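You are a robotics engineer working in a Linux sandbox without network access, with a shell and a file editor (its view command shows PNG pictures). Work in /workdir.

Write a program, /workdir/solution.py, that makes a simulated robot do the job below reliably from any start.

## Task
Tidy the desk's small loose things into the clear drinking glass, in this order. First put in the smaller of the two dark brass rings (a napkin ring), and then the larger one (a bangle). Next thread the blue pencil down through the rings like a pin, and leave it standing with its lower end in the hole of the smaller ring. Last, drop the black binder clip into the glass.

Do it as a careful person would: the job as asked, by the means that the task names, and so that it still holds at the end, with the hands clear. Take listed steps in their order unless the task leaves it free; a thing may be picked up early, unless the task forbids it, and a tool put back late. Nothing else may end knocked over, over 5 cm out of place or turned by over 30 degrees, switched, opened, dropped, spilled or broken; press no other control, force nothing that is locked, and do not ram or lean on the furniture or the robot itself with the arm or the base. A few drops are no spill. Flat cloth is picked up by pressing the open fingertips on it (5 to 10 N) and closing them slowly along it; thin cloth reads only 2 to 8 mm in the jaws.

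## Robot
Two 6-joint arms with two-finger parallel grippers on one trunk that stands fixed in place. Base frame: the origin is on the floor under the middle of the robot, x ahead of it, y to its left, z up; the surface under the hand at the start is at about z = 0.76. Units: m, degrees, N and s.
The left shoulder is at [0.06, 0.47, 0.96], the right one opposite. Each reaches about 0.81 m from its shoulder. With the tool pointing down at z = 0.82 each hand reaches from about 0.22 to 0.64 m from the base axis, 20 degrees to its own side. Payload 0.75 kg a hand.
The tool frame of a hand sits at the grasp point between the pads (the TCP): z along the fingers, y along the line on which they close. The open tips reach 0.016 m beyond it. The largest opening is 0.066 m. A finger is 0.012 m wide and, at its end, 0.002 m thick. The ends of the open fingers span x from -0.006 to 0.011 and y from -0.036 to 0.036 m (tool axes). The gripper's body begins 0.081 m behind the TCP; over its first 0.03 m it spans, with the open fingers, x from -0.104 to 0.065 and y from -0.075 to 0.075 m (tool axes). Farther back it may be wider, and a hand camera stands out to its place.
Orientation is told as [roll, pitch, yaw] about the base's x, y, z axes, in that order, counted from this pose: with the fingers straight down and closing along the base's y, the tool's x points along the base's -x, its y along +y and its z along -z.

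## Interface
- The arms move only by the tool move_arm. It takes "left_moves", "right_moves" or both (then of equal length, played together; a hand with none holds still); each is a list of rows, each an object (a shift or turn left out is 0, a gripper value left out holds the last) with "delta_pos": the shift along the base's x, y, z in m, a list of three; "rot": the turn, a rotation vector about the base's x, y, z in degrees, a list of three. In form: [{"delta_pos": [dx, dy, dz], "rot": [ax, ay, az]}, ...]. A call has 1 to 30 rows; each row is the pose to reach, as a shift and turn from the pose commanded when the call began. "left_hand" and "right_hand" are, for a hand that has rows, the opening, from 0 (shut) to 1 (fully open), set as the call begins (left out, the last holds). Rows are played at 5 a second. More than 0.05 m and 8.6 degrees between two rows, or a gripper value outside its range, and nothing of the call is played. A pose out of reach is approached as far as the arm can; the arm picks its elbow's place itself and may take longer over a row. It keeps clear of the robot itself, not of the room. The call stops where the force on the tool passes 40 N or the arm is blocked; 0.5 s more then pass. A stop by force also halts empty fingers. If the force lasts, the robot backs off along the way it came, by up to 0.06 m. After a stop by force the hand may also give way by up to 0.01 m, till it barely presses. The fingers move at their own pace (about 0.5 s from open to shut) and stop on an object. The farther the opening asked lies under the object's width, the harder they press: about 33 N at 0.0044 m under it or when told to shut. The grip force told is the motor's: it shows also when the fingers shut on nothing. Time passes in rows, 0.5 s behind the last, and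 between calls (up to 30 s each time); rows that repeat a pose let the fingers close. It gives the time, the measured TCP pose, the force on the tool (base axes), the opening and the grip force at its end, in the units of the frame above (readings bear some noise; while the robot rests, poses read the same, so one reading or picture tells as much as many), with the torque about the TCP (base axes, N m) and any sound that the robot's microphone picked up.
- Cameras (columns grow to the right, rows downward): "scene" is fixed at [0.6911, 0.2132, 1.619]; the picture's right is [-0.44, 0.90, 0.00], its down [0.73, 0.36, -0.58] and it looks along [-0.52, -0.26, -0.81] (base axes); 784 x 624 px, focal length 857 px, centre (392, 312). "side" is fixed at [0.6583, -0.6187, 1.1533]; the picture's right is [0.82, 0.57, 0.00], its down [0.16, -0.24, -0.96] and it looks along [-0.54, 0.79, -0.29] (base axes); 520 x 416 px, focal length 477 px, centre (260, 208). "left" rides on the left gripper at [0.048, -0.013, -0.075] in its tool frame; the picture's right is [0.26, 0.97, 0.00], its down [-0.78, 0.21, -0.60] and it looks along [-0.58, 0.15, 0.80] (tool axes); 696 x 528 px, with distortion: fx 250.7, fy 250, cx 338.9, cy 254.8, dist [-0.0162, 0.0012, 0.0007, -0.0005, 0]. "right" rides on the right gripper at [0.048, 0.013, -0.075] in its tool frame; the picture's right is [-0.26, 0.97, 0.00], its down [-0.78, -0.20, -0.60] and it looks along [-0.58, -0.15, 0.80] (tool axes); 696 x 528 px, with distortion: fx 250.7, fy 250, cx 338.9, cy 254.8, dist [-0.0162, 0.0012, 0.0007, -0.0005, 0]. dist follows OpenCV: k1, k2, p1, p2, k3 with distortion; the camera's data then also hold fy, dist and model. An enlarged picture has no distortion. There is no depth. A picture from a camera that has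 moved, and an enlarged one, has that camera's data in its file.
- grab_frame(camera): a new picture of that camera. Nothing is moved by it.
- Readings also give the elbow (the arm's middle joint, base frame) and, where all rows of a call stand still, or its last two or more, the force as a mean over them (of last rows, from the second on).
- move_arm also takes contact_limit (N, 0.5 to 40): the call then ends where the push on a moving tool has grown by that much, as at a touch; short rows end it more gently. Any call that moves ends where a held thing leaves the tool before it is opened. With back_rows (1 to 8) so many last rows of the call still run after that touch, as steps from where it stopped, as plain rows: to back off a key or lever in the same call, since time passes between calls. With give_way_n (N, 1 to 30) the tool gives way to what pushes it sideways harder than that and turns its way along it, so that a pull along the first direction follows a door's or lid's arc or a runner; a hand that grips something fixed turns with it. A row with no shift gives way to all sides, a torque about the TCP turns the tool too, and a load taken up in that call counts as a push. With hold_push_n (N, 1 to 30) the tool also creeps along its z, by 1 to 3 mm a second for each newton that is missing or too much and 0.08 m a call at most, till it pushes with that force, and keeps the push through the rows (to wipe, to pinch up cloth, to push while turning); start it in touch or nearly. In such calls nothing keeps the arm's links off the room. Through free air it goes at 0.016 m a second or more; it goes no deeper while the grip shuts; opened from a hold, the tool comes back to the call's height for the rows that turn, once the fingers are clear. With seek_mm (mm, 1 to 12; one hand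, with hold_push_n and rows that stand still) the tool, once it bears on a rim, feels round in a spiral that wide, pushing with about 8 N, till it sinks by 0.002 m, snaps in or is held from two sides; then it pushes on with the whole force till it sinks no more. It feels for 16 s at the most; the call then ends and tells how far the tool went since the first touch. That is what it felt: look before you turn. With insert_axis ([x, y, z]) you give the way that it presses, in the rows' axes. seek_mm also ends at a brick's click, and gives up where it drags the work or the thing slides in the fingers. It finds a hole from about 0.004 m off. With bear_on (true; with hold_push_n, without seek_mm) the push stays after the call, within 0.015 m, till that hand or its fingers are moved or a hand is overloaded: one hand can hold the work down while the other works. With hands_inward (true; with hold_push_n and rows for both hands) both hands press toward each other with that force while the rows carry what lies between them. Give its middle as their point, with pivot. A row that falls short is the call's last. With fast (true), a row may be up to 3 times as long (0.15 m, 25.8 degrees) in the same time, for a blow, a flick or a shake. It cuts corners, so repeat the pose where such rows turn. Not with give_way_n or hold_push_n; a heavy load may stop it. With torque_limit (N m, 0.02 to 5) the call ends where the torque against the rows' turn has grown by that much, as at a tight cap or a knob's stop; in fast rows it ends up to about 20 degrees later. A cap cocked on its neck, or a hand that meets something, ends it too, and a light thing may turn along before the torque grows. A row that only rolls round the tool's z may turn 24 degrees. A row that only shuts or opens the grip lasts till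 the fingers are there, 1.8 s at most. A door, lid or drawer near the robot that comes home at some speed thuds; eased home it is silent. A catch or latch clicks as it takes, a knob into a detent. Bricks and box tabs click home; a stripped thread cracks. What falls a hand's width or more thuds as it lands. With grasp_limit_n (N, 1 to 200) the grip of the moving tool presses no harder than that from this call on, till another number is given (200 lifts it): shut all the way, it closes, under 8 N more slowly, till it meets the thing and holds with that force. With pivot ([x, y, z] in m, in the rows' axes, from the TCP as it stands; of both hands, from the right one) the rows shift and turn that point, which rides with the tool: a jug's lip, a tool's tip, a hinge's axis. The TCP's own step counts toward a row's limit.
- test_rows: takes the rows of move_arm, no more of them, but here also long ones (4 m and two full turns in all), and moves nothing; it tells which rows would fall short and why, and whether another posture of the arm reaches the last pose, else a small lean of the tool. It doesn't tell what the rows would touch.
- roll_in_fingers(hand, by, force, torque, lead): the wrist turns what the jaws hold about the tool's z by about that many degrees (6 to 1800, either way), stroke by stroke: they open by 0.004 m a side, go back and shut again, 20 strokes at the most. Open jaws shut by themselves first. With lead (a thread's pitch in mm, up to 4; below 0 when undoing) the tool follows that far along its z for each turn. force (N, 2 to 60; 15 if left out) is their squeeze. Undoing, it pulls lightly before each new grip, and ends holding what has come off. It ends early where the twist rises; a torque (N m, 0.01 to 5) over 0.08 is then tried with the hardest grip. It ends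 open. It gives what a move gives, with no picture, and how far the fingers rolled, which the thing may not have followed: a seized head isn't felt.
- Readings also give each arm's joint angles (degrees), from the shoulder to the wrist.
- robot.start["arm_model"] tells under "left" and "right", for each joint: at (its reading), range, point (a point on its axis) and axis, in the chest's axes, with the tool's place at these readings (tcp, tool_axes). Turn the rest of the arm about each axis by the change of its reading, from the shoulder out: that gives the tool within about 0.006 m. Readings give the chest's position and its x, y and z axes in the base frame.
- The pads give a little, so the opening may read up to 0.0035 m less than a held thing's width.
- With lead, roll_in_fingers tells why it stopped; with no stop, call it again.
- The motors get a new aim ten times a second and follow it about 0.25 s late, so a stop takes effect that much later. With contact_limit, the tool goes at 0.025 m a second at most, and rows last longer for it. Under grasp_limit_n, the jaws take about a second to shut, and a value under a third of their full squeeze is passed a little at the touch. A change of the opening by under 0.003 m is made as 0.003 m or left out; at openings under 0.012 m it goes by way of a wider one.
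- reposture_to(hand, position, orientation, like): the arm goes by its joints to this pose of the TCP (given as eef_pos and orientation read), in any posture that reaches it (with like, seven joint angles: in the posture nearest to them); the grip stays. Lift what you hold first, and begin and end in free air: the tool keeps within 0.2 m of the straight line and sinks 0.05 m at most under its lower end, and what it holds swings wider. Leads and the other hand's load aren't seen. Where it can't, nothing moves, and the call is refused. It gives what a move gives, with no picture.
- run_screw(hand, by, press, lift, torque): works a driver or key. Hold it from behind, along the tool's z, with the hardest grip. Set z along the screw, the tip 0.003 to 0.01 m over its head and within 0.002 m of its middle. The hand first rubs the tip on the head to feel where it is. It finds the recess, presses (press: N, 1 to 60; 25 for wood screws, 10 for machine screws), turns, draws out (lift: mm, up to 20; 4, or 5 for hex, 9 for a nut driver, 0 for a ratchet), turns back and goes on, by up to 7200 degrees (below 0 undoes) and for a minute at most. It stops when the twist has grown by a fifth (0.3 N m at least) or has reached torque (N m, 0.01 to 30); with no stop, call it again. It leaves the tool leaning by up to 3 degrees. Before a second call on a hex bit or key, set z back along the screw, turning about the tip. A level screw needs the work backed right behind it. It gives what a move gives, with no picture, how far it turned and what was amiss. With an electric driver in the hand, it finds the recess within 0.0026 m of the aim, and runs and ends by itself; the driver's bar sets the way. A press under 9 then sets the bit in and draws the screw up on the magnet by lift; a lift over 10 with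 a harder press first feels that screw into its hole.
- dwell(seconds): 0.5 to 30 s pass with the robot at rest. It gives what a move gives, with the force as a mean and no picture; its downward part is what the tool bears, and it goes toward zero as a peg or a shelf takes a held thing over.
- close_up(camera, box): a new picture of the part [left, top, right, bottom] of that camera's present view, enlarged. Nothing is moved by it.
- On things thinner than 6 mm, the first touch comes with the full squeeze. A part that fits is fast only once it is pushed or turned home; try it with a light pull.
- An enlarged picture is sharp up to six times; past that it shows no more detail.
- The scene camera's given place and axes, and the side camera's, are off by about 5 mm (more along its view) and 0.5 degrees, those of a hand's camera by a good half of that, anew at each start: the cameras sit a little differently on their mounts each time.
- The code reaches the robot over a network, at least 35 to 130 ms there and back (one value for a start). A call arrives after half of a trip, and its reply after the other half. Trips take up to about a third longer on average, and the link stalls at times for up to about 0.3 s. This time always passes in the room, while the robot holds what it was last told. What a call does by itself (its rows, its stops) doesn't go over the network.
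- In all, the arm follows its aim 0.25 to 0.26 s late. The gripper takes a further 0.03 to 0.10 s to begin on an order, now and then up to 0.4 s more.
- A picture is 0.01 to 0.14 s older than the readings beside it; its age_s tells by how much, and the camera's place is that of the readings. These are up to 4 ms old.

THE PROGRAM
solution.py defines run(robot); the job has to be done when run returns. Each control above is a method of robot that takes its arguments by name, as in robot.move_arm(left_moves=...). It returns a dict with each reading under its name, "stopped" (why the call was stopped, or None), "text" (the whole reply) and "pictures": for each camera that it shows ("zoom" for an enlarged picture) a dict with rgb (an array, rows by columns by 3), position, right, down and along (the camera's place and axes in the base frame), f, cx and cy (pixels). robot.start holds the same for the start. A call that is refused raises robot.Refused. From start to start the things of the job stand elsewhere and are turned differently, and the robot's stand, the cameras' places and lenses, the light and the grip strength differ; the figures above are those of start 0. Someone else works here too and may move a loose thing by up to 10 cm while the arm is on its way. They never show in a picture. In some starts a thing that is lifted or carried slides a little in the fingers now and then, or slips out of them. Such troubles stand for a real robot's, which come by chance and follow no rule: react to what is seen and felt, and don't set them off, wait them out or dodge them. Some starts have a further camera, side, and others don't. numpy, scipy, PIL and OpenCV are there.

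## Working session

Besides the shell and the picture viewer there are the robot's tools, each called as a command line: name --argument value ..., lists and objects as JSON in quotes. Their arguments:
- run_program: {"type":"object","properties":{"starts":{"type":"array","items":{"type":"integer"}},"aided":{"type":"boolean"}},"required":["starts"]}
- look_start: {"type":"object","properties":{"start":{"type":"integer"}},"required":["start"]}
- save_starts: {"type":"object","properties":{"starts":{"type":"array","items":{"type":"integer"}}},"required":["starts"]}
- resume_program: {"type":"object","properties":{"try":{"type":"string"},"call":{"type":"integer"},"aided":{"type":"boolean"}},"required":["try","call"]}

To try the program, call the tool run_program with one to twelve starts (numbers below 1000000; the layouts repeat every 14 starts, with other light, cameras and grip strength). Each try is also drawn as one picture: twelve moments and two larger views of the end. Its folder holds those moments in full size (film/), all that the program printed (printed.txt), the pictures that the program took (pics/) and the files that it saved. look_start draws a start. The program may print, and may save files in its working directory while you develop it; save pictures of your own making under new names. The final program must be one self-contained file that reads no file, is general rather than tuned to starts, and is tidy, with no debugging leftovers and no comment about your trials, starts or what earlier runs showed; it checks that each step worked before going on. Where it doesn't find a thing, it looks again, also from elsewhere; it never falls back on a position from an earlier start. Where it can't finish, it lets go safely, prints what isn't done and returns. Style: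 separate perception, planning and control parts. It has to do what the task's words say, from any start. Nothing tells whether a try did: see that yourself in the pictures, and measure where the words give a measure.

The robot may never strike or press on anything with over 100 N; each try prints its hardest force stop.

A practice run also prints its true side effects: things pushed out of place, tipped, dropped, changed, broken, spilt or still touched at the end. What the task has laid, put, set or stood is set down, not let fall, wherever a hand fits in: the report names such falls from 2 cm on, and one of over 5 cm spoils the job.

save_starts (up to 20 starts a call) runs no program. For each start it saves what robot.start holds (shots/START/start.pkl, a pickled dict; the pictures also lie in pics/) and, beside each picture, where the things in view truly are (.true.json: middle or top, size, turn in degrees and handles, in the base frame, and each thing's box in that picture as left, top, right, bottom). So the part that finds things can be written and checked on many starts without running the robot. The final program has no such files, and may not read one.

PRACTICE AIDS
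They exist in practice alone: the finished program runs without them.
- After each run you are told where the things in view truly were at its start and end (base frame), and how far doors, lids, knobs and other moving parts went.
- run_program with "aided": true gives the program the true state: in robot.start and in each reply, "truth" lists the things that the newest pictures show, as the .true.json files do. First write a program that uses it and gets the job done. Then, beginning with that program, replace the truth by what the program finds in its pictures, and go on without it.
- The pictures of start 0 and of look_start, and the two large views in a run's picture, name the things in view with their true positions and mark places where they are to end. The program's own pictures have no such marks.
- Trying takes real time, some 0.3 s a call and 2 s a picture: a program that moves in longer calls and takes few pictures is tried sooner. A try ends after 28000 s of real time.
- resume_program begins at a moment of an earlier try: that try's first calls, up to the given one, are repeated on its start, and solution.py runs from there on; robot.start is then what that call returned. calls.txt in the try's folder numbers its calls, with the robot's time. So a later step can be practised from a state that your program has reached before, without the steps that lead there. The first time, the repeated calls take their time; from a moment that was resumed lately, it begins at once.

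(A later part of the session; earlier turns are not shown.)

run_program --starts '[0,1]' --aided true

```text
start 0: the program ran to its end; ended at 45 s after 26 calls; force stops 1, the hardest at 145 N; side effects: jewel is still touched; jewel was dropped, not set down; picture: runs/020_start0/film.png
truly, at the start (base frame, m): napkin ring middle [0.239, -0.02, 0.766], turned 6.0 degrees; tumbler middle [0.391, 0.005, 0.806], turned 66.0 degrees; brass bangle middle [0.275, -0.122, 0.766], turned 121.0 degrees; pencil middle [0.239, 0.182, 0.764], turned 73.0 degrees; binder clip middle [0.484, -0.068, 0.768], turned 14.0 degrees; lid middle [0.575, 0.03, 0.844], turned -90.0 degrees; lid middle [0.54, -0.03, 0.799], turned -90.0 degrees; vitamin bottle middle [0.575, 0.03, 0.804], turned -90.0 degrees; balm jar middle [0.54, -0.03, 0.781], turned -90.0 degrees; stapled report middle [0.5, 0.32, 0.773], turned -70.0 degrees; file folder middle [0.55, 0.302, 0.798], turned 58.0 degrees; file folder middle [0.51, 0.326, 0.781], turned 14.0 degrees; lid middle [0.67, 0.09, 0.879], turned -90.0 degrees; letter middle [0.55, 0.32, 0.803], its own corners [[0.374, 0.313, 0.803], [0.512, 0.148, 0.803], [0.726, 0.327, 0.803], [0.587, 0.492, 0.803]], 100% lying open; stapled report middle [0.54, 0.32, 0.79], turned -30.0 degrees; file folder middle [0.47, 0.35, 0.764], turned -30.0 degrees
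truly, at the end (base frame, m): napkin ring middle [-0.152, -0.328, 0.906], turned 172.0 degrees; tumbler middle [0.391, 0.005, 0.806], turned 66.0 degrees; brass bangle middle [0.275, -0.122, 0.766], turned 121.0 degrees; pencil middle [0.239, 0.182, 0.764], turned 73.0 degrees; binder clip middle [0.484, -0.068, 0.768], turned 14.0 degrees; letter middle [0.41, -0.445, 0.787], its own corners [[0.273, -0.368, 0.79], [0.301, -0.555, 0.77], [0.547, -0.522, 0.789], [0.518, -0.335, 0.766]], 100% lying open; stapled manual middle [0.425, -0.41, 0.763], turned -82.0 degrees; keyboard middle [0.445, -0.525, 0.778], turned -52.0 degrees; keyboard enter key middle [0.486, -0.572, 0.786], slid to -0.0 (shut 0.0, open 0.003); keyboard print key middle [0.551, -0.563, 0.786], slid to -0.0 (shut 0.0, open 0.003); legal pad middle [0.37, -0.68, 0.763], turned 10.0 degrees; monitor power key middle [0.661, -0.442, 0.863], slid to -0.0 (shut 0.0, open 0.003); lid middle [0.54, -0.03, 0.799], turned -90.0 degrees; balm jar middle [0.54, -0.03, 0.781], turned -90.0 degrees; usb stick middle [0.54, -0.2, 0.764], turned -20.0 degrees; monitor middle [0.7, -0.215, 0.975], turned -88.0 degrees
truly, parts that move: keyboard enter key slides from 0 (shut) to 3 (open) mm: -0 at the start, -0 to -0 on the way, -0 at the end; keyboard print key slides from 0 (shut) to 3 (open) mm: -0 at the start, -0 to -0 on the way, -0 at the end; monitor power key slides from 0 (shut) to 3 (open) mm: -0 at the start, -0 to -0 on the way, -0 at the end
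, in take
    arm.grip(SQUEEZE_GAP[kind])
    ~~~~~~~~^^^^^^^^^^^^^^^^^^^
  File "solution.py", line 1667, in w
    try: r = fn(*a, **k)
             ~~^^^^^^^^^
  File "solution.py", line 1403, in grip
    self.send([(np.zeros(3), np.zeros(3))] * 2, gap, **options)
    ~~~~~~~~~^^^^^^^^^^^^^^^^^^^^^^^^^^^^^^^^^^^^^^^^^^^^^^^^^^
  File "solution.py", line 1360, in send
    raise Blocked(self.rig.reading["stopped"])
<run_path>.Blocked: stopped in row 1 (left hand): the force on the tool passed its limit at 145 N (the readings are from after the stop); the commanded pose is now the measured one

start 1: the program ran to its end; ended at 227 s after 146 calls; force stops 0; side effects: none; picture: runs/020_start1/film.png
truly, at the start (base frame, m): napkin ring middle [0.239, -0.064, 0.766], turned 177.0 degrees; tumbler middle [0.328, 0.035, 0.806], turned 72.0 degrees; brass bangle middle [0.459, 0.037, 0.766], turned 16.0 degrees; pencil middle [0.374, 0.234, 0.764], turned -179.0 degrees; binder clip middle [0.418, -0.116, 0.768], turned 176.0 degrees; lid middle [0.575, 0.13, 0.844], turned -90.0 degrees; lid middle [0.54, 0.07, 0.799], turned -90.0 degrees; vitamin bottle middle [0.575, 0.13, 0.804], turned -90.0 degrees; letter middle [0.41, -0.345, 0.787], its own corners [[0.273, -0.268, 0.79], [0.301, -0.455, 0.77], [0.547, -0.422, 0.789], [0.518, -0.235, 0.766]], 100% lying open; stapled manual middle [0.425, -0.31, 0.763], turned -82.0 degrees; balm jar middle [0.54, 0.07, 0.781], turned -90.0 degrees; lid middle [0.67, 0.19, 0.879], turned -90.0 degrees; usb stick middle [0.54, -0.1, 0.764], turned -20.0 degrees; monitor middle [0.7, -0.115, 0.975], turned -88.0 degrees; file folder middle [0.55, 0.402, 0.798], turned 58.0 degrees; stapled report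 middle [0.5, 0.42, 0.773], turned -70.0 degrees
truly, at the end (base frame, m): napkin ring middle [0.303, 0.108, 0.778], turned -94.0 degrees; tumbler middle [0.299, 0.113, 0.806], turned 74.0 degrees; brass bangle middle [0.299, 0.113, 0.834], turned -61.0 degrees; pencil middle [0.305, 0.128, 0.853], turned -75.0 degrees; binder clip middle [0.293, 0.112, 0.795], turned 160.0 degrees; letter middle [0.41, -0.345, 0.787], its own corners [[0.273, -0.268, 0.79], [0.301, -0.455, 0.77], [0.547, -0.422, 0.789], [0.518, -0.235, 0.766]], 100% lying open; keyboard middle [0.445, -0.425, 0.778], turned -52.0 degrees; keyboard enter key middle [0.485, -0.472, 0.786], slid to -0.0 (shut 0.0, open 0.003); file folder middle [0.47, 0.45, 0.764], turned -30.0 degrees; stapled manual middle [0.425, -0.31, 0.763], turned -82.0 degrees; legal pad middle [0.37, -0.58, 0.763], turned 10.0 degrees; file folder middle [0.51, 0.426, 0.781], turned 14.0 degrees; stapled report middle [0.5, 0.42, 0.773], turned -70.0 degrees; letter middle [0.55, 0.42, 0.803], its own corners [[0.374, 0.413, 0.803], [0.513, 0.248, 0.803], [0.726, 0.427, 0.803], [0.588, 0.592, 0.803]], 100% lying open; stapled report middle [0.54, 0.42, 0.79], turned -30.0 degrees; file folder middle [0.55, 0.402, 0.798], turned 58.0 degrees
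truly, parts that move: monitor power key slides from 0 (shut) to 3 (open) mm: -0 at the start, -0 to -0 on the way, -0 at the end; keyboard enter key slides from 0 (shut) to 3 (open) mm: -0 at the start, -0 to -0 on the way, -0 at the end; keyboard print key slides from 0 (shut) to 3 (open) mm: -0 at the start, -0 to -0 on the way, -0 at the end
```

```bash
cd /workdir && cut -c1-220 runs/020_start0/log.txt | head -50; ls runs/020_start0 runs/020_start0/film; tail -8 runs/020_start0/calls.txt | cut -c1-400
```

```text
   3.0   TRUE napkin ring [0.239, -0.02, 0.766] 6.0 0
   3.0   TRUE tumbler [0.391, 0.005, 0.806] 66.0 0
   3.0   TRUE brass bangle [0.275, -0.122, 0.766] 121.0 0
   3.0   TRUE pencil [0.239, 0.182, 0.764] 73.0 0
   3.0   TRUE binder clip [0.484, -0.068, 0.768] 14.0 0
  22.3 travel [left [0.3  0.42 1.06] yaw 0 p 0] -> None | [0.3004 0.4192 1.0729] gap 0.0660 F [ 9. -3.  7.]
  25.5 travel [right [ 0.3  -0.42  1.06] yaw 0 p 0] -> None | [ 0.2983 -0.421   1.071 ] gap 0.0660 F [13.  3.  8.]
  25.5   pic 0 scene
  25.5 pick [napkin ring] -> Pick(left G(napkin p0 r0 b0.0) yaw 180 c1.6 relay None) 
  34.5 travel [left [ 0.233  -0.0169  0.886 ] yaw 180 p 0 0.0000] -> None | [ 0.2319 -0.0165  0.8845] gap 0.0000 F [-7. 19.  0.]
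  34.5   pic 1 left
  34.5 thing [left napkin ring] -> <napkin [ 0.2401 -0.0107  0.7641] [0. 0. 1.] s0.75> 
  36.1   pic 2 left
  36.1 thing [left napkin ring] -> <napkin [ 0.2408 -0.0124  0.7653] [0. 0. 1.] s0.76> 
  40.0 trim [[ 0.2383 -0.0124  0.7953]] -> None | [ 0.2374 -0.0136  0.7965] gap 0.0000 F [-6. 20.  2.]
  42.9 touch_down [left [ 0.2383 -0.0124  0.7753] yaw 180 p 0] -> None | [ 0.2372 -0.0125  0.7759] gap 0.0000 F [-0. -3. 17.]
  42.9 STOPPED call 26 stopped in row 1 (left hand): the force on the tool passed its limit at 145 N (the readings are from after the stop); the commanded pose is now the measured one
  44.6 grip !! Blocked stopped in row 1 (left hand): the force on the tool passed its limit at 145 N (the readings are from after the stop); the commanded pose is now the measured one
  44.6 Traceback (most recent call last):
  File "solution.py", line 1709, in run
    try: _run(_Robot(robot))
         ~~~~^^^^^^^^^^^^^^^
  File "solution.py", line 1636, in run
    job.do(kind)
    ~~~~~~^^^^^^
  File "solution.py", line 1620, in do
    self.take(pick)
    ~~~~~~~~~^^^^^^
  File "solution.py", line 1503, in take
    arm.grip(SQUEEZE_GAP[kind])
    ~~~~~~~~^^^^^^^^^^^^^^^^^^^
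  File "solution.py", line 1667, in w
    try: r = fn(*a, **k)
             ~~^^^^^^^^^
  File "solution.py", line 1403, in grip
    self.send([(np.zeros(3), np.zeros(3))] * 2, gap, **options)
    ~~~~~~~~~^^^^^^^^^^^^^^^^^^^^^^^^^^^^^^^^^^^^^^^^^^^^^^^^^^
  File "solution.py", line 1360, in send
    raise Blocked(self.rig.reading["stopped"])
<run_path>.Blocked: stopped in row 1 (left hand): the force on the tool passed its limit at 145 N (the readings are from after the stop); the commanded pose is now the measured one

  44.6 END [<glass [0.3894 0.0084 0.851 ] [0. 0. 1.] s0.73> <binder [ 0.4869 -0.0814  0.766 ] [-0.21  0.98  0.  ] s0.75> <napkin [ 0.2408 -0.0124  0.7653] [0. 0. 1.] s0.76> <bangle [ 0.2727 -0.1192  0.766 ] [0. 0. 1.] s0
runs/020_start0:
calls.txt
film
film.png
log.txt
pics
printed.txt
rec.pkl
solution.py

runs/020_start0/film:
00_0s.png
01_3s.png
02_3s.png
03_8s.png
04_22s.png
05_26s.png
06_26s.png
07_32s.png
08_38s.png
09_45s.png
10_45s.png
11_45s.png
19 37.2 s move_arm
20 38.1 s move_arm
21 38.9 s move_arm
22 40.0 s move_arm
23 41.2 s move_arm
24 42.1 s move_arm
25 42.9 s move_arm
26 44.6 s move_arm
```

View /workdir/runs/020_start0/film.png

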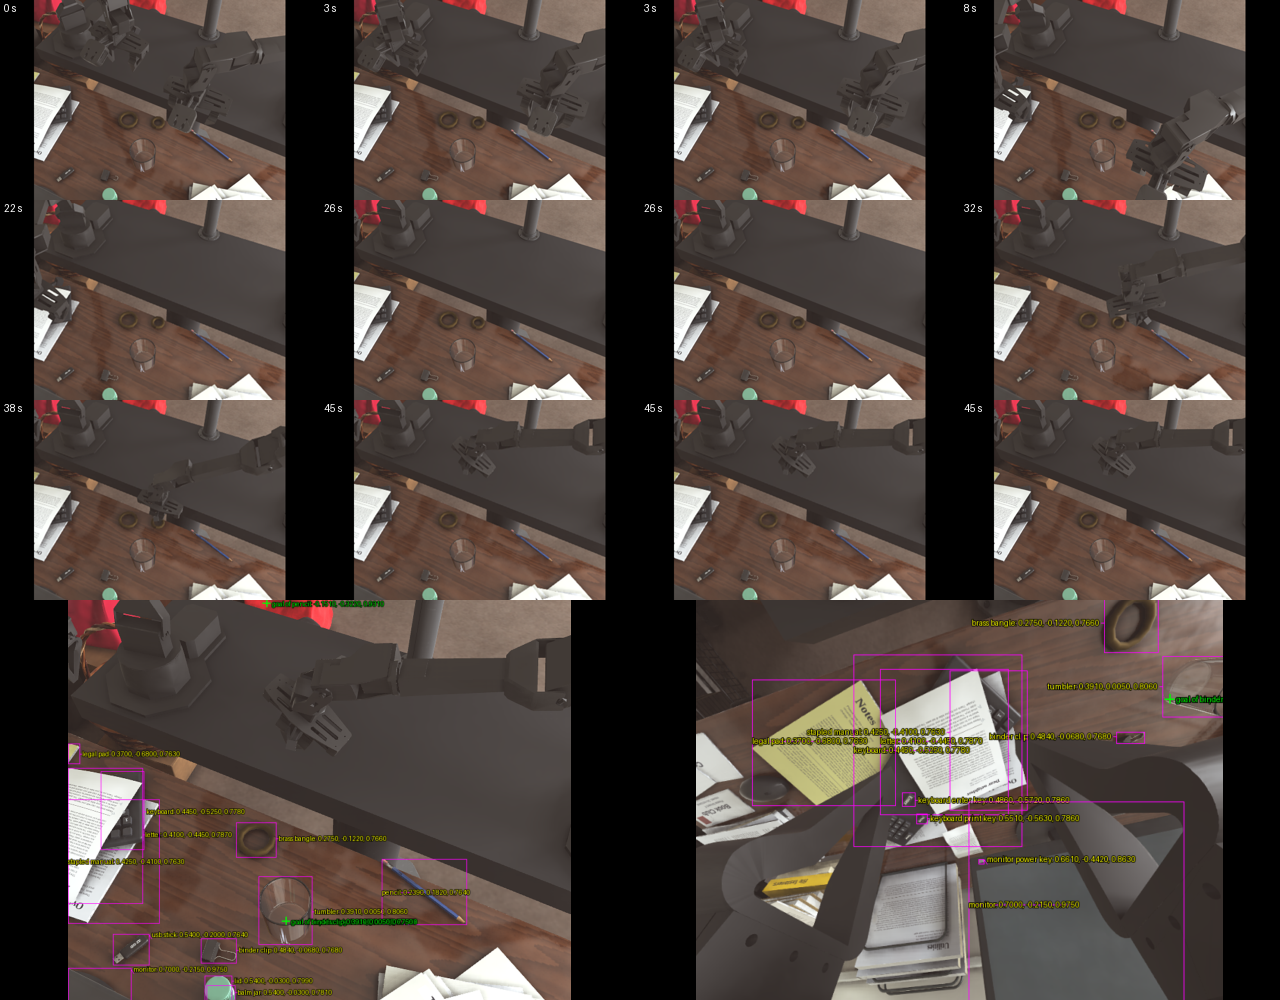

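View /workdir/runs/020_start1/film.png

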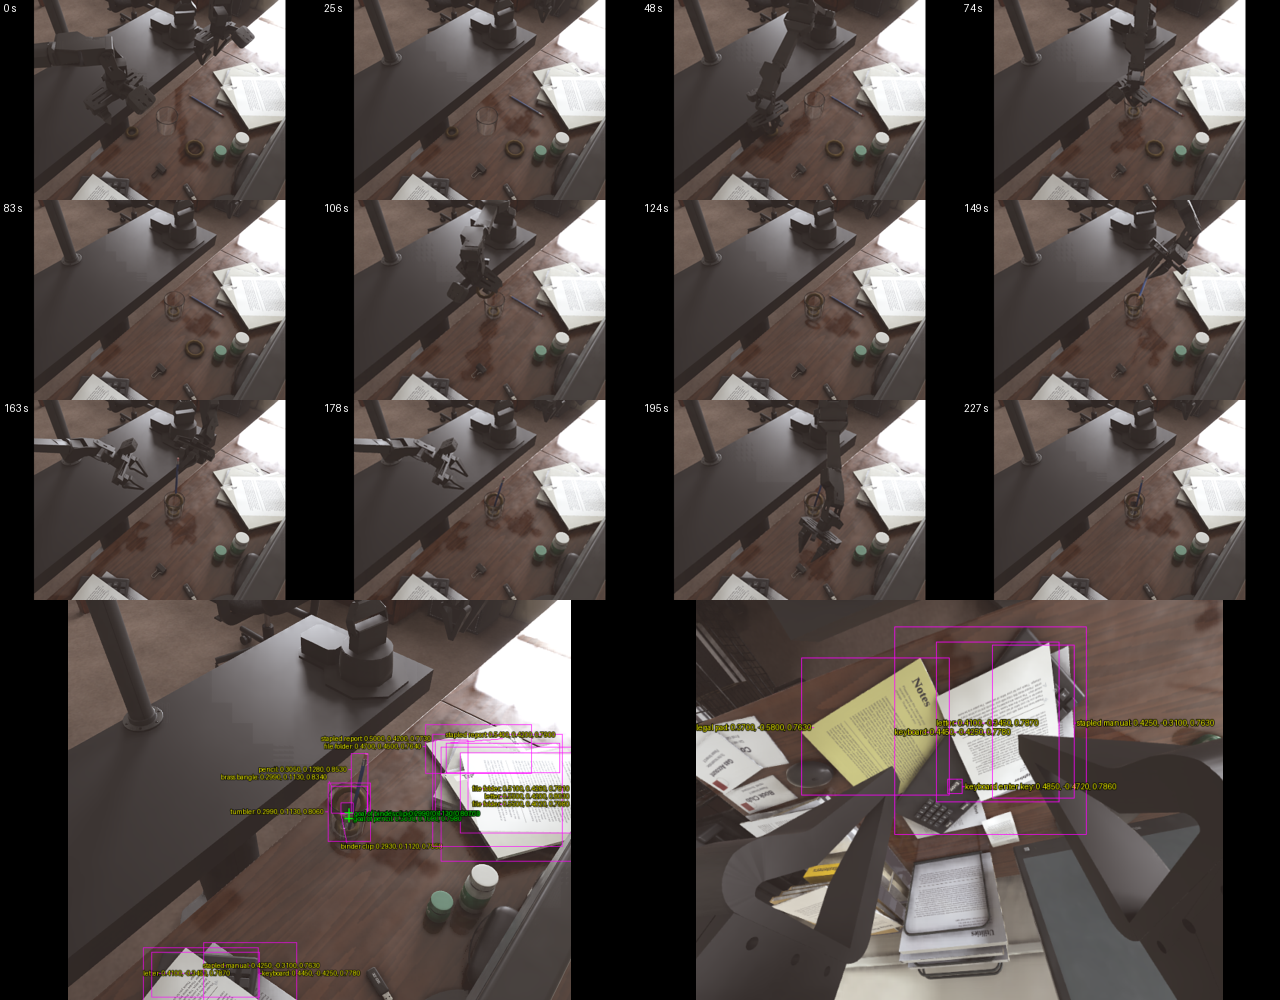

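```bash
cd /workdir && grep -v -e ' pic ' -e check_hold -e ' trim ' runs/020_start1/log.txt | cut -c1-190 | sed -n '6,200p'
```

```text
  21.8 travel [left [0.3  0.42 1.06] yaw 0 p 0] -> None | [0.2965 0.4193 1.0658] gap 0.0660 F [11. -3.  6.]
  24.8 travel [right [ 0.3  -0.42  1.06] yaw 0 p 0] -> None | [ 0.302  -0.422   1.0718] gap 0.0660 F [11.  3.  7.]
  24.8 pick [napkin ring] -> Pick(left G(napkin p0 r0 b0.0) yaw 170 c1.5 relay None) 
  34.5 travel [left [ 0.2359 -0.0619  0.886 ] yaw 170 p 0 0.0000] -> None | [ 0.2392 -0.0604  0.887 ] gap 0.0000 F [-8. 25. -2.]
  34.5   TRUE tumbler [0.299, 0.113, 0.806] 74.0 0
  34.5 thing [left napkin ring] -> <napkin [ 0.2392 -0.0603  0.7661] [0. 0. 1.] s0.74> 
  36.0 thing [left napkin ring] -> <napkin [ 0.2392 -0.061   0.7675] [0. 0. 1.] s0.76> 
  41.8 touch_down [left [ 0.2368 -0.0606  0.7775] yaw 170 p 0] -> None | [ 0.2345 -0.0594  0.7794] gap 0.0000 F [-1.  3.  9.]
  47.6 grip [0.0300] -> None | [ 0.2345 -0.0607  0.7798] gap 0.0145 F [ 2. -6.  8.]
  48.8 rise [left 0.0300] -> None | [ 0.2344 -0.0596  0.8065] gap 0.0145 F [ 0.  0. -7.]
  48.8 release [left G(napkin p0 r0 b0.0)] -> Pose([0.3294 0.0357 0.822 ] yaw 0 p 0 c1.3) 
  58.3 travel [left [0.3489 0.0357 0.971 ] yaw 0 p 0] -> None | [0.3513 0.036  0.9689] gap 0.0146 F [  9. -14.  -1.]
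  58.3   TRUE napkin ring [0.348, 0.034, 0.955] 7.0 1
  58.3 glass [left <napkin [0.349  0.0361 0.9589] [-0.02 -0.01  1.  ] s0.00>] -> [view 0.0836] 
  58.3 release [left G(napkin p0 r0 b0.0)] -> Pose([0.2988 0.1121 0.822 ] yaw 260 p 0 c1.3) 
  63.4 travel [left [0.2954 0.0929 0.9733] yaw 260 p 0] -> None | [0.2971 0.0915 0.9791] gap 0.0146 F [ 12. -17.   2.]
  63.4   TRUE napkin ring [0.297, 0.093, 0.965] -93.0 2
  63.4 glass [left <napkin [0.2973 0.0939 0.9691] [0.02 0.01 1.  ] s0.00>] -> [view 0.0014] 
  65.0   TRUE napkin ring [0.293, 0.096, 0.907] -94.0 1
  65.0 glass [left <napkin [0.2939 0.0965 0.9111] [0.01 0.   1.  ] s0.00>] -> [view 0.0015] 
  74.3 grip [0.0000] -> None | [0.2991 0.1109 0.8188] gap 0.0000 F [ 2. -3.  5.]
  75.9 rise [left 0.0570] -> None | [0.3007 0.1112 0.8747] gap 0.0000 F [-0. -1. -9.]
  77.3   TRUE napkin ring [0.3, 0.111, 0.778] -94.0 0
  77.3 glass [left] -> [view 0.0003] 
  82.1 travel [left [0.3  0.42 1.06] yaw 0 p 0] -> None | [0.3016 0.4211 1.069 ] gap 0.0000 F [11. -3.  4.]
  82.1 fixed_views [] -> [view] 
  82.1 pick [bangle] -> Pick(left G(bangle p10 r0 b0.0) yaw 350 c0.7 relay None) 
  87.5 travel [left [0.4385 0.0423 0.8855] yaw 350 p 10 0.0140] -> None | [0.4332 0.0463 0.8694] gap 0.0139 F [-14.  16.   0.]
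  87.5 thing [left bangle] -> <bangle [0.46   0.0377 0.7677] [0. 0. 1.] s0.77> 
  88.8 thing [left bangle] -> <bangle [0.4609 0.0382 0.7669] [0. 0. 1.] s0.77> 
  94.5 touch_down [left [0.4614 0.0381 0.7781] yaw 350 p 10] -> None | [0.4631 0.0387 0.7801] gap 0.0134 F [-6.  6. 10.]
 100.3 grip [0.0500] -> None | [0.466  0.0394 0.7805] gap 0.0354 F [ 4. -3. 10.]
 101.6 rise [left 0.0300] -> None | [0.4651 0.0381 0.8028] gap 0.0354 F [ 1. -0. -9.]
 101.6 release [left G(bangle p10 r0 b0.0)] -> Pose([0.2989 0.1081 0.8634] yaw 270 p -20 c0.6) 
 106.2 travel [left [0.2989 0.0525 0.9555] yaw 270 p -20] -> None | [0.3002 0.0519 0.9619] gap 0.0355 F [ 12. -23.   1.]
 106.2   TRUE brass bangle [0.299, 0.06, 0.95] -60.0 30
 106.2 glass [left <bangle [0.3    0.0579 0.9525] [ 0.02 -0.49  0.87] s0.00>] -> [view 0.0043] 
 107.6   TRUE brass bangle [0.298, 0.082, 0.895] -60.0 31
 107.6 glass [left <bangle [0.299  0.0805 0.8988] [ 0.   -0.5   0.86] s0.00>] -> [view 0.0022] 
 117.0 grip [0.0140] -> None | [0.3022 0.1102 0.8612] gap 0.0138 F [-3.  5.  2.]
 118.3 rise [left 0.0297] -> None | [0.3032 0.1095 0.8914] gap 0.0138 F [-1.  0. -9.]
 119.7   TRUE napkin ring [0.3, 0.11, 0.778] -94.0 0
 119.7   TRUE brass bangle [0.299, 0.113, 0.834] -61.0 33
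 119.7 glass [left] -> [view 0.0004] 
 124.3 travel [left [0.3  0.42 1.06] yaw 0 p 0] -> None | [0.2988 0.4212 1.0687] gap 0.0138 F [10. -3.  6.]
 124.3 fixed_views [] -> [view] 
 124.3 fit_tilted_ring [<bangle [0.3016 0.1146 0.8521] [0. 0. 1.] s0.00> arr(15,) arr(11,)] -> <bangle [0.3016 0.1154 0.8365] [ 0.01 -0.52  0.85] s0.54> 
 124.3 pick [pencil] -> Pick(left G(pencil p20 r0 b0.14) yaw -179 c7.3 relay None) 
 134.5 travel [left [0.4631 0.2375 0.8812] yaw 181 p 20 0.0280] -> None | [0.4617 0.2366 0.8815] gap 0.0277 F [ 3. -1.  5.]
 134.5 thing [left pencil] -> <pencil [0.2721 0.2364 0.764 ] [-1.   -0.01 -0.  ] s0.77> 
 136.0 thing [left pencil] -> <pencil [0.2687 0.2336 0.764 ] [-1.   -0.01 -0.  ] s0.72> 
 140.2 touch_down [left [0.4111 0.2355 0.7779] yaw 181 p 20] -> None | [0.4109 0.2348 0.7829] gap 0.0281 F [-3.  5. 16.]
 141.4 grip [0.0000] -> None | [0.4124 0.2411 0.7825] gap 0.0060 F [-6.  9. 17.]
 142.6 rise [left 0.0300] -> None | [0.4124 0.2343 0.8051] gap 0.0058 F [ 2. -1. -9.]
 142.6 release [left G(pencil p20 r0 b0.14)] -> Pose([0.3016 0.1285 0.9144] yaw 90 p -70 c0.7) 
 155.9 travel [left [0.3016 0.1285 1.0294] yaw 90 p -70] -> None | [0.3023 0.1288 1.0278] gap 0.0054 F [ 0. -2.  6.]
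 155.9 viewpoint [right arr(32, 3) [25 40 55]] -> Pose([0.2101 0.049  0.9463] yaw 30 p 53 c1.8) 
 161.4 travel [right [0.2101 0.049  0.9463] yaw 30 p 53 0.0660] -> None | [0.2022 0.0508 0.9289] gap 0.0660 F [ -0. -14.   2.]
 161.4   TRUE pencil [0.306, 0.117, 0.981] 13.0 89
 161.4 glass [right] -> [view 0.0073] 
 161.4 fixed_views [] -> [view] 
 161.4 fit_upright_pencil [<pencil [0.3    0.1157 0.8838] [-0.01  0.   -1.  ] s0.00> 0.0080] -> <pencil [0.3174 0.1172 0.8887] [ 0.04  0.01 -1.  ] s2.00> 
 163.0 steer [left <pencil [-0.1247 -0.0173  0.0587] [-0.94 -0.05  0.34] s2.00> [0.3076 0.1117 0.8658] [-0.0011 -0.0152 -0.9999]] -> None | [0.2988 0.1274 1.0055] gap 0.0054 F [ 1. -0.  6.]
 163.0   TRUE pencil [0.301, 0.114, 0.96] -36.0 90
 163.0 glass [right] -> [view 0.0010] 
 163.0   TRUE pencil [0.302, 0.114, 0.96] -38.0 90
 163.0 fixed_views [] -> [view] 
 163.0 fit_upright_pencil [<pencil [0.3107 0.1121 0.868 ] [ 0.01 -0.02 -1.  ] s2.00> 0.0080] -> <pencil [0.311  0.1111 0.8694] [ 0.02 -0.01 -1.  ] s2.00> 
 164.9 steer [left <pencil [-0.123  -0.0176  0.0592] [-0.94 -0.07  0.34] s2.00> [0.3072 0.1102 0.8215] [-0.0011 -0.0152 -0.9999]] -> None | [0.2988 0.1263 0.9583] gap 0.0054 F [ 1. -2.  6.]
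 164.9   TRUE pencil [0.3, 0.114, 0.913] -102.0 91
 164.9 glass [right] -> [view 0.0009] 
 164.9   TRUE pencil [0.3, 0.114, 0.913] -103.0 91
 164.9 fixed_views [] -> [view] 
 164.9 fit_upright_pencil [<pencil [0.3083 0.11   0.8219] [ 0.   -0.02 -1.  ] s2.00> 0.0080] -> <pencil [0.309  0.1103 0.8231] [ 0.   -0.02 -1.  ] s2.00> 
 166.4 steer [left <pencil [-0.122  -0.0182  0.0586] [-0.94 -0.07  0.34] s2.00> [0.308  0.1095 0.7931] [-0.0011 -0.0152 -0.9999]] -> None | [0.2991 0.1263 0.9303] gap 0.0054 F [ 2. -2.  5.]
 166.4   TRUE pencil [0.3, 0.113, 0.884] -107.0 91
 166.4 glass [right] -> [view 0.0005] 
 166.4   TRUE pencil [0.3, 0.113, 0.884] -108.0 91
 166.4 fixed_views [] -> [view] 
 166.4 fit_upright_pencil [<pencil [0.3093 0.1102 0.7951] [ 0.   -0.02 -1.  ] s2.00> 0.0080] -> <pencil [0.3082 0.1104 0.7986] [ 0.   -0.01 -1.  ] s2.00> 
 168.0 steer [left <pencil [-0.1188 -0.017   0.0574] [-0.94 -0.06  0.33] s2.00> [0.3076 0.1094 0.7734] [-0.0011 -0.0152 -0.9999]] -> None | [0.3002 0.1266 0.904 ] gap 0.0054 F [ 2. -1.  7.]
 168.0   TRUE pencil [0.3, 0.114, 0.858] -105.0 91
 168.0 glass [right] -> [view 0.0008] 
 168.0 fixed_views [] -> [view] 
 168.0 fit_upright_pencil [<pencil [0.3093 0.11   0.7724] [ 0.   -0.02 -1.  ] s2.00> 0.0080] -> <pencil [0.3085 0.1102 0.7724] [ 0.   -0.02 -1.  ] s2.00> 
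 169.5 steer [left <pencil [-0.1189 -0.0161  0.0573] [-0.94 -0.06  0.33] s2.00> [0.3085 0.1102 0.7724] [ 0.0024 -0.1483 -0.9889]] -> None | [0.3002 0.1432 0.9011] gap 0.0054 F [ 4. -3.  7.]
 170.7 grip [0.0280] -> None | [0.3003 0.1449 0.9005] gap 0.0284 F [ 1. -3.  6.]
 178.2 travel [left [0.3  0.42 1.06] yaw 0 p 0] -> None | [0.2976 0.4253 1.057 ] gap 0.0284 F [ 0. -2. -9.]
 178.2   TRUE pencil [0.301, 0.128, 0.853] -89.0 110
 178.2 glass [right] -> [view 0.0002] 
 178.2 fixed_views [] -> [view] 
 178.2 fit_upright_pencil [<pencil [0.3089 0.1104 0.7724] [ 0.   -0.15 -0.99] s2.00> 0.0080] -> <pencil [0.3089 0.098  0.7751] [ 0.   -0.34 -0.94] s2.00> 
 184.1 travel [right [ 0.3  -0.42  1.06] yaw 0 p 0] -> None | [ 0.2978 -0.4186  1.0683] gap 0.0660 F [12.  2.  4.]
 184.1 pick [binder clip] -> Pick(left G(binder p-38 r180 b0.001) yaw -277 c6.3 relay None) 
 193.3 travel [left [ 0.4279 -0.0206  0.8613] yaw 83 p -38 0.0500] -> None | [ 0.4202 -0.0148  0.8403] gap 0.0503 F [-13.  13.   4.]
 193.3 thing [left binder clip] -> <binder [ 0.4132 -0.1043  0.766 ] [-0.08 -1.    0.  ] s0.71> 
 194.7 thing [left binder clip] -> <binder [ 0.4137 -0.1038  0.766 ] [-0.07 -1.    0.  ] s0.67> 
 200.5 touch_down [left [ 0.4145 -0.0929  0.7746] yaw 86 p -38] -> None | [ 0.4146 -0.092   0.7775] gap 0.0507 F [-17.  21.   9.]
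 202.2 grip [0.0000] -> None | [ 0.4158 -0.0936  0.777 ] gap 0.0309 F [ 2. -2.  6.]
 203.4 rise [left 0.0300] -> None | [ 0.4146 -0.0909  0.7992] gap 0.0309 F [ 12. -14.  -9.]
 203.4 release [left G(binder p-38 r180 b0.001)] -> Pose([0.3018 0.0971 0.8665] yaw 70 p 40 c4.8) 
 208.2 travel [left [0.2863 0.0523 0.9566] yaw 70 p 40] -> None | [0.2828 0.0498 0.9566] gap 0.0309 F [-2.  7. -8.]
 208.2   TRUE binder clip [0.28, 0.05, 0.928] 160.0 76
 208.2 glass [left <binder [0.2844 0.0555 0.944 ] [-0.14 -0.2  -0.97] s0.00>] -> [view 0.0065] 
 209.4   TRUE binder clip [0.288, 0.073, 0.91] 162.0 78
 209.4 glass [left <binder [0.2914 0.0786 0.9277] [-0.07 -0.18 -0.98] s0.00>] -> [view 0.0026] 
 219.8 grip [0.0390] -> None | [0.2985 0.1028 0.8747] gap 0.0389 F [ 1. -1.  4.]
 221.4 rise [left 0.0553] -> None | [0.3006 0.1007 0.9291] gap 0.0389 F [ 0.  1. -8.]
 222.5   TRUE napkin ring [0.303, 0.108, 0.778] -94.0 0
 222.5   TRUE pencil [0.305, 0.128, 0.853] -75.0 109
 222.5   TRUE binder clip [0.293, 0.112, 0.795] 160.0 66
 222.5 glass [left] -> [view 0.0008] 
 226.9 travel [left [0.3  0.42 1.06] yaw 0 p 0] -> None | [0.2998 0.4167 1.0726] gap 0.0389 F [10. -3.  7.]
 226.9 fixed_views [] -> [view] 
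 226.9 END [<glass [0.3049 0.1139 0.8562] [0. 0. 1.] s0.77> <binder [0.3006 0.1086 0.8622] [-0.08 -0.2  -0.98] s0.00> <napkin [0.3048 0.113  0.7843] [0. 0. 1.] s0.79> <bangle [0.3049 0.1147 
```

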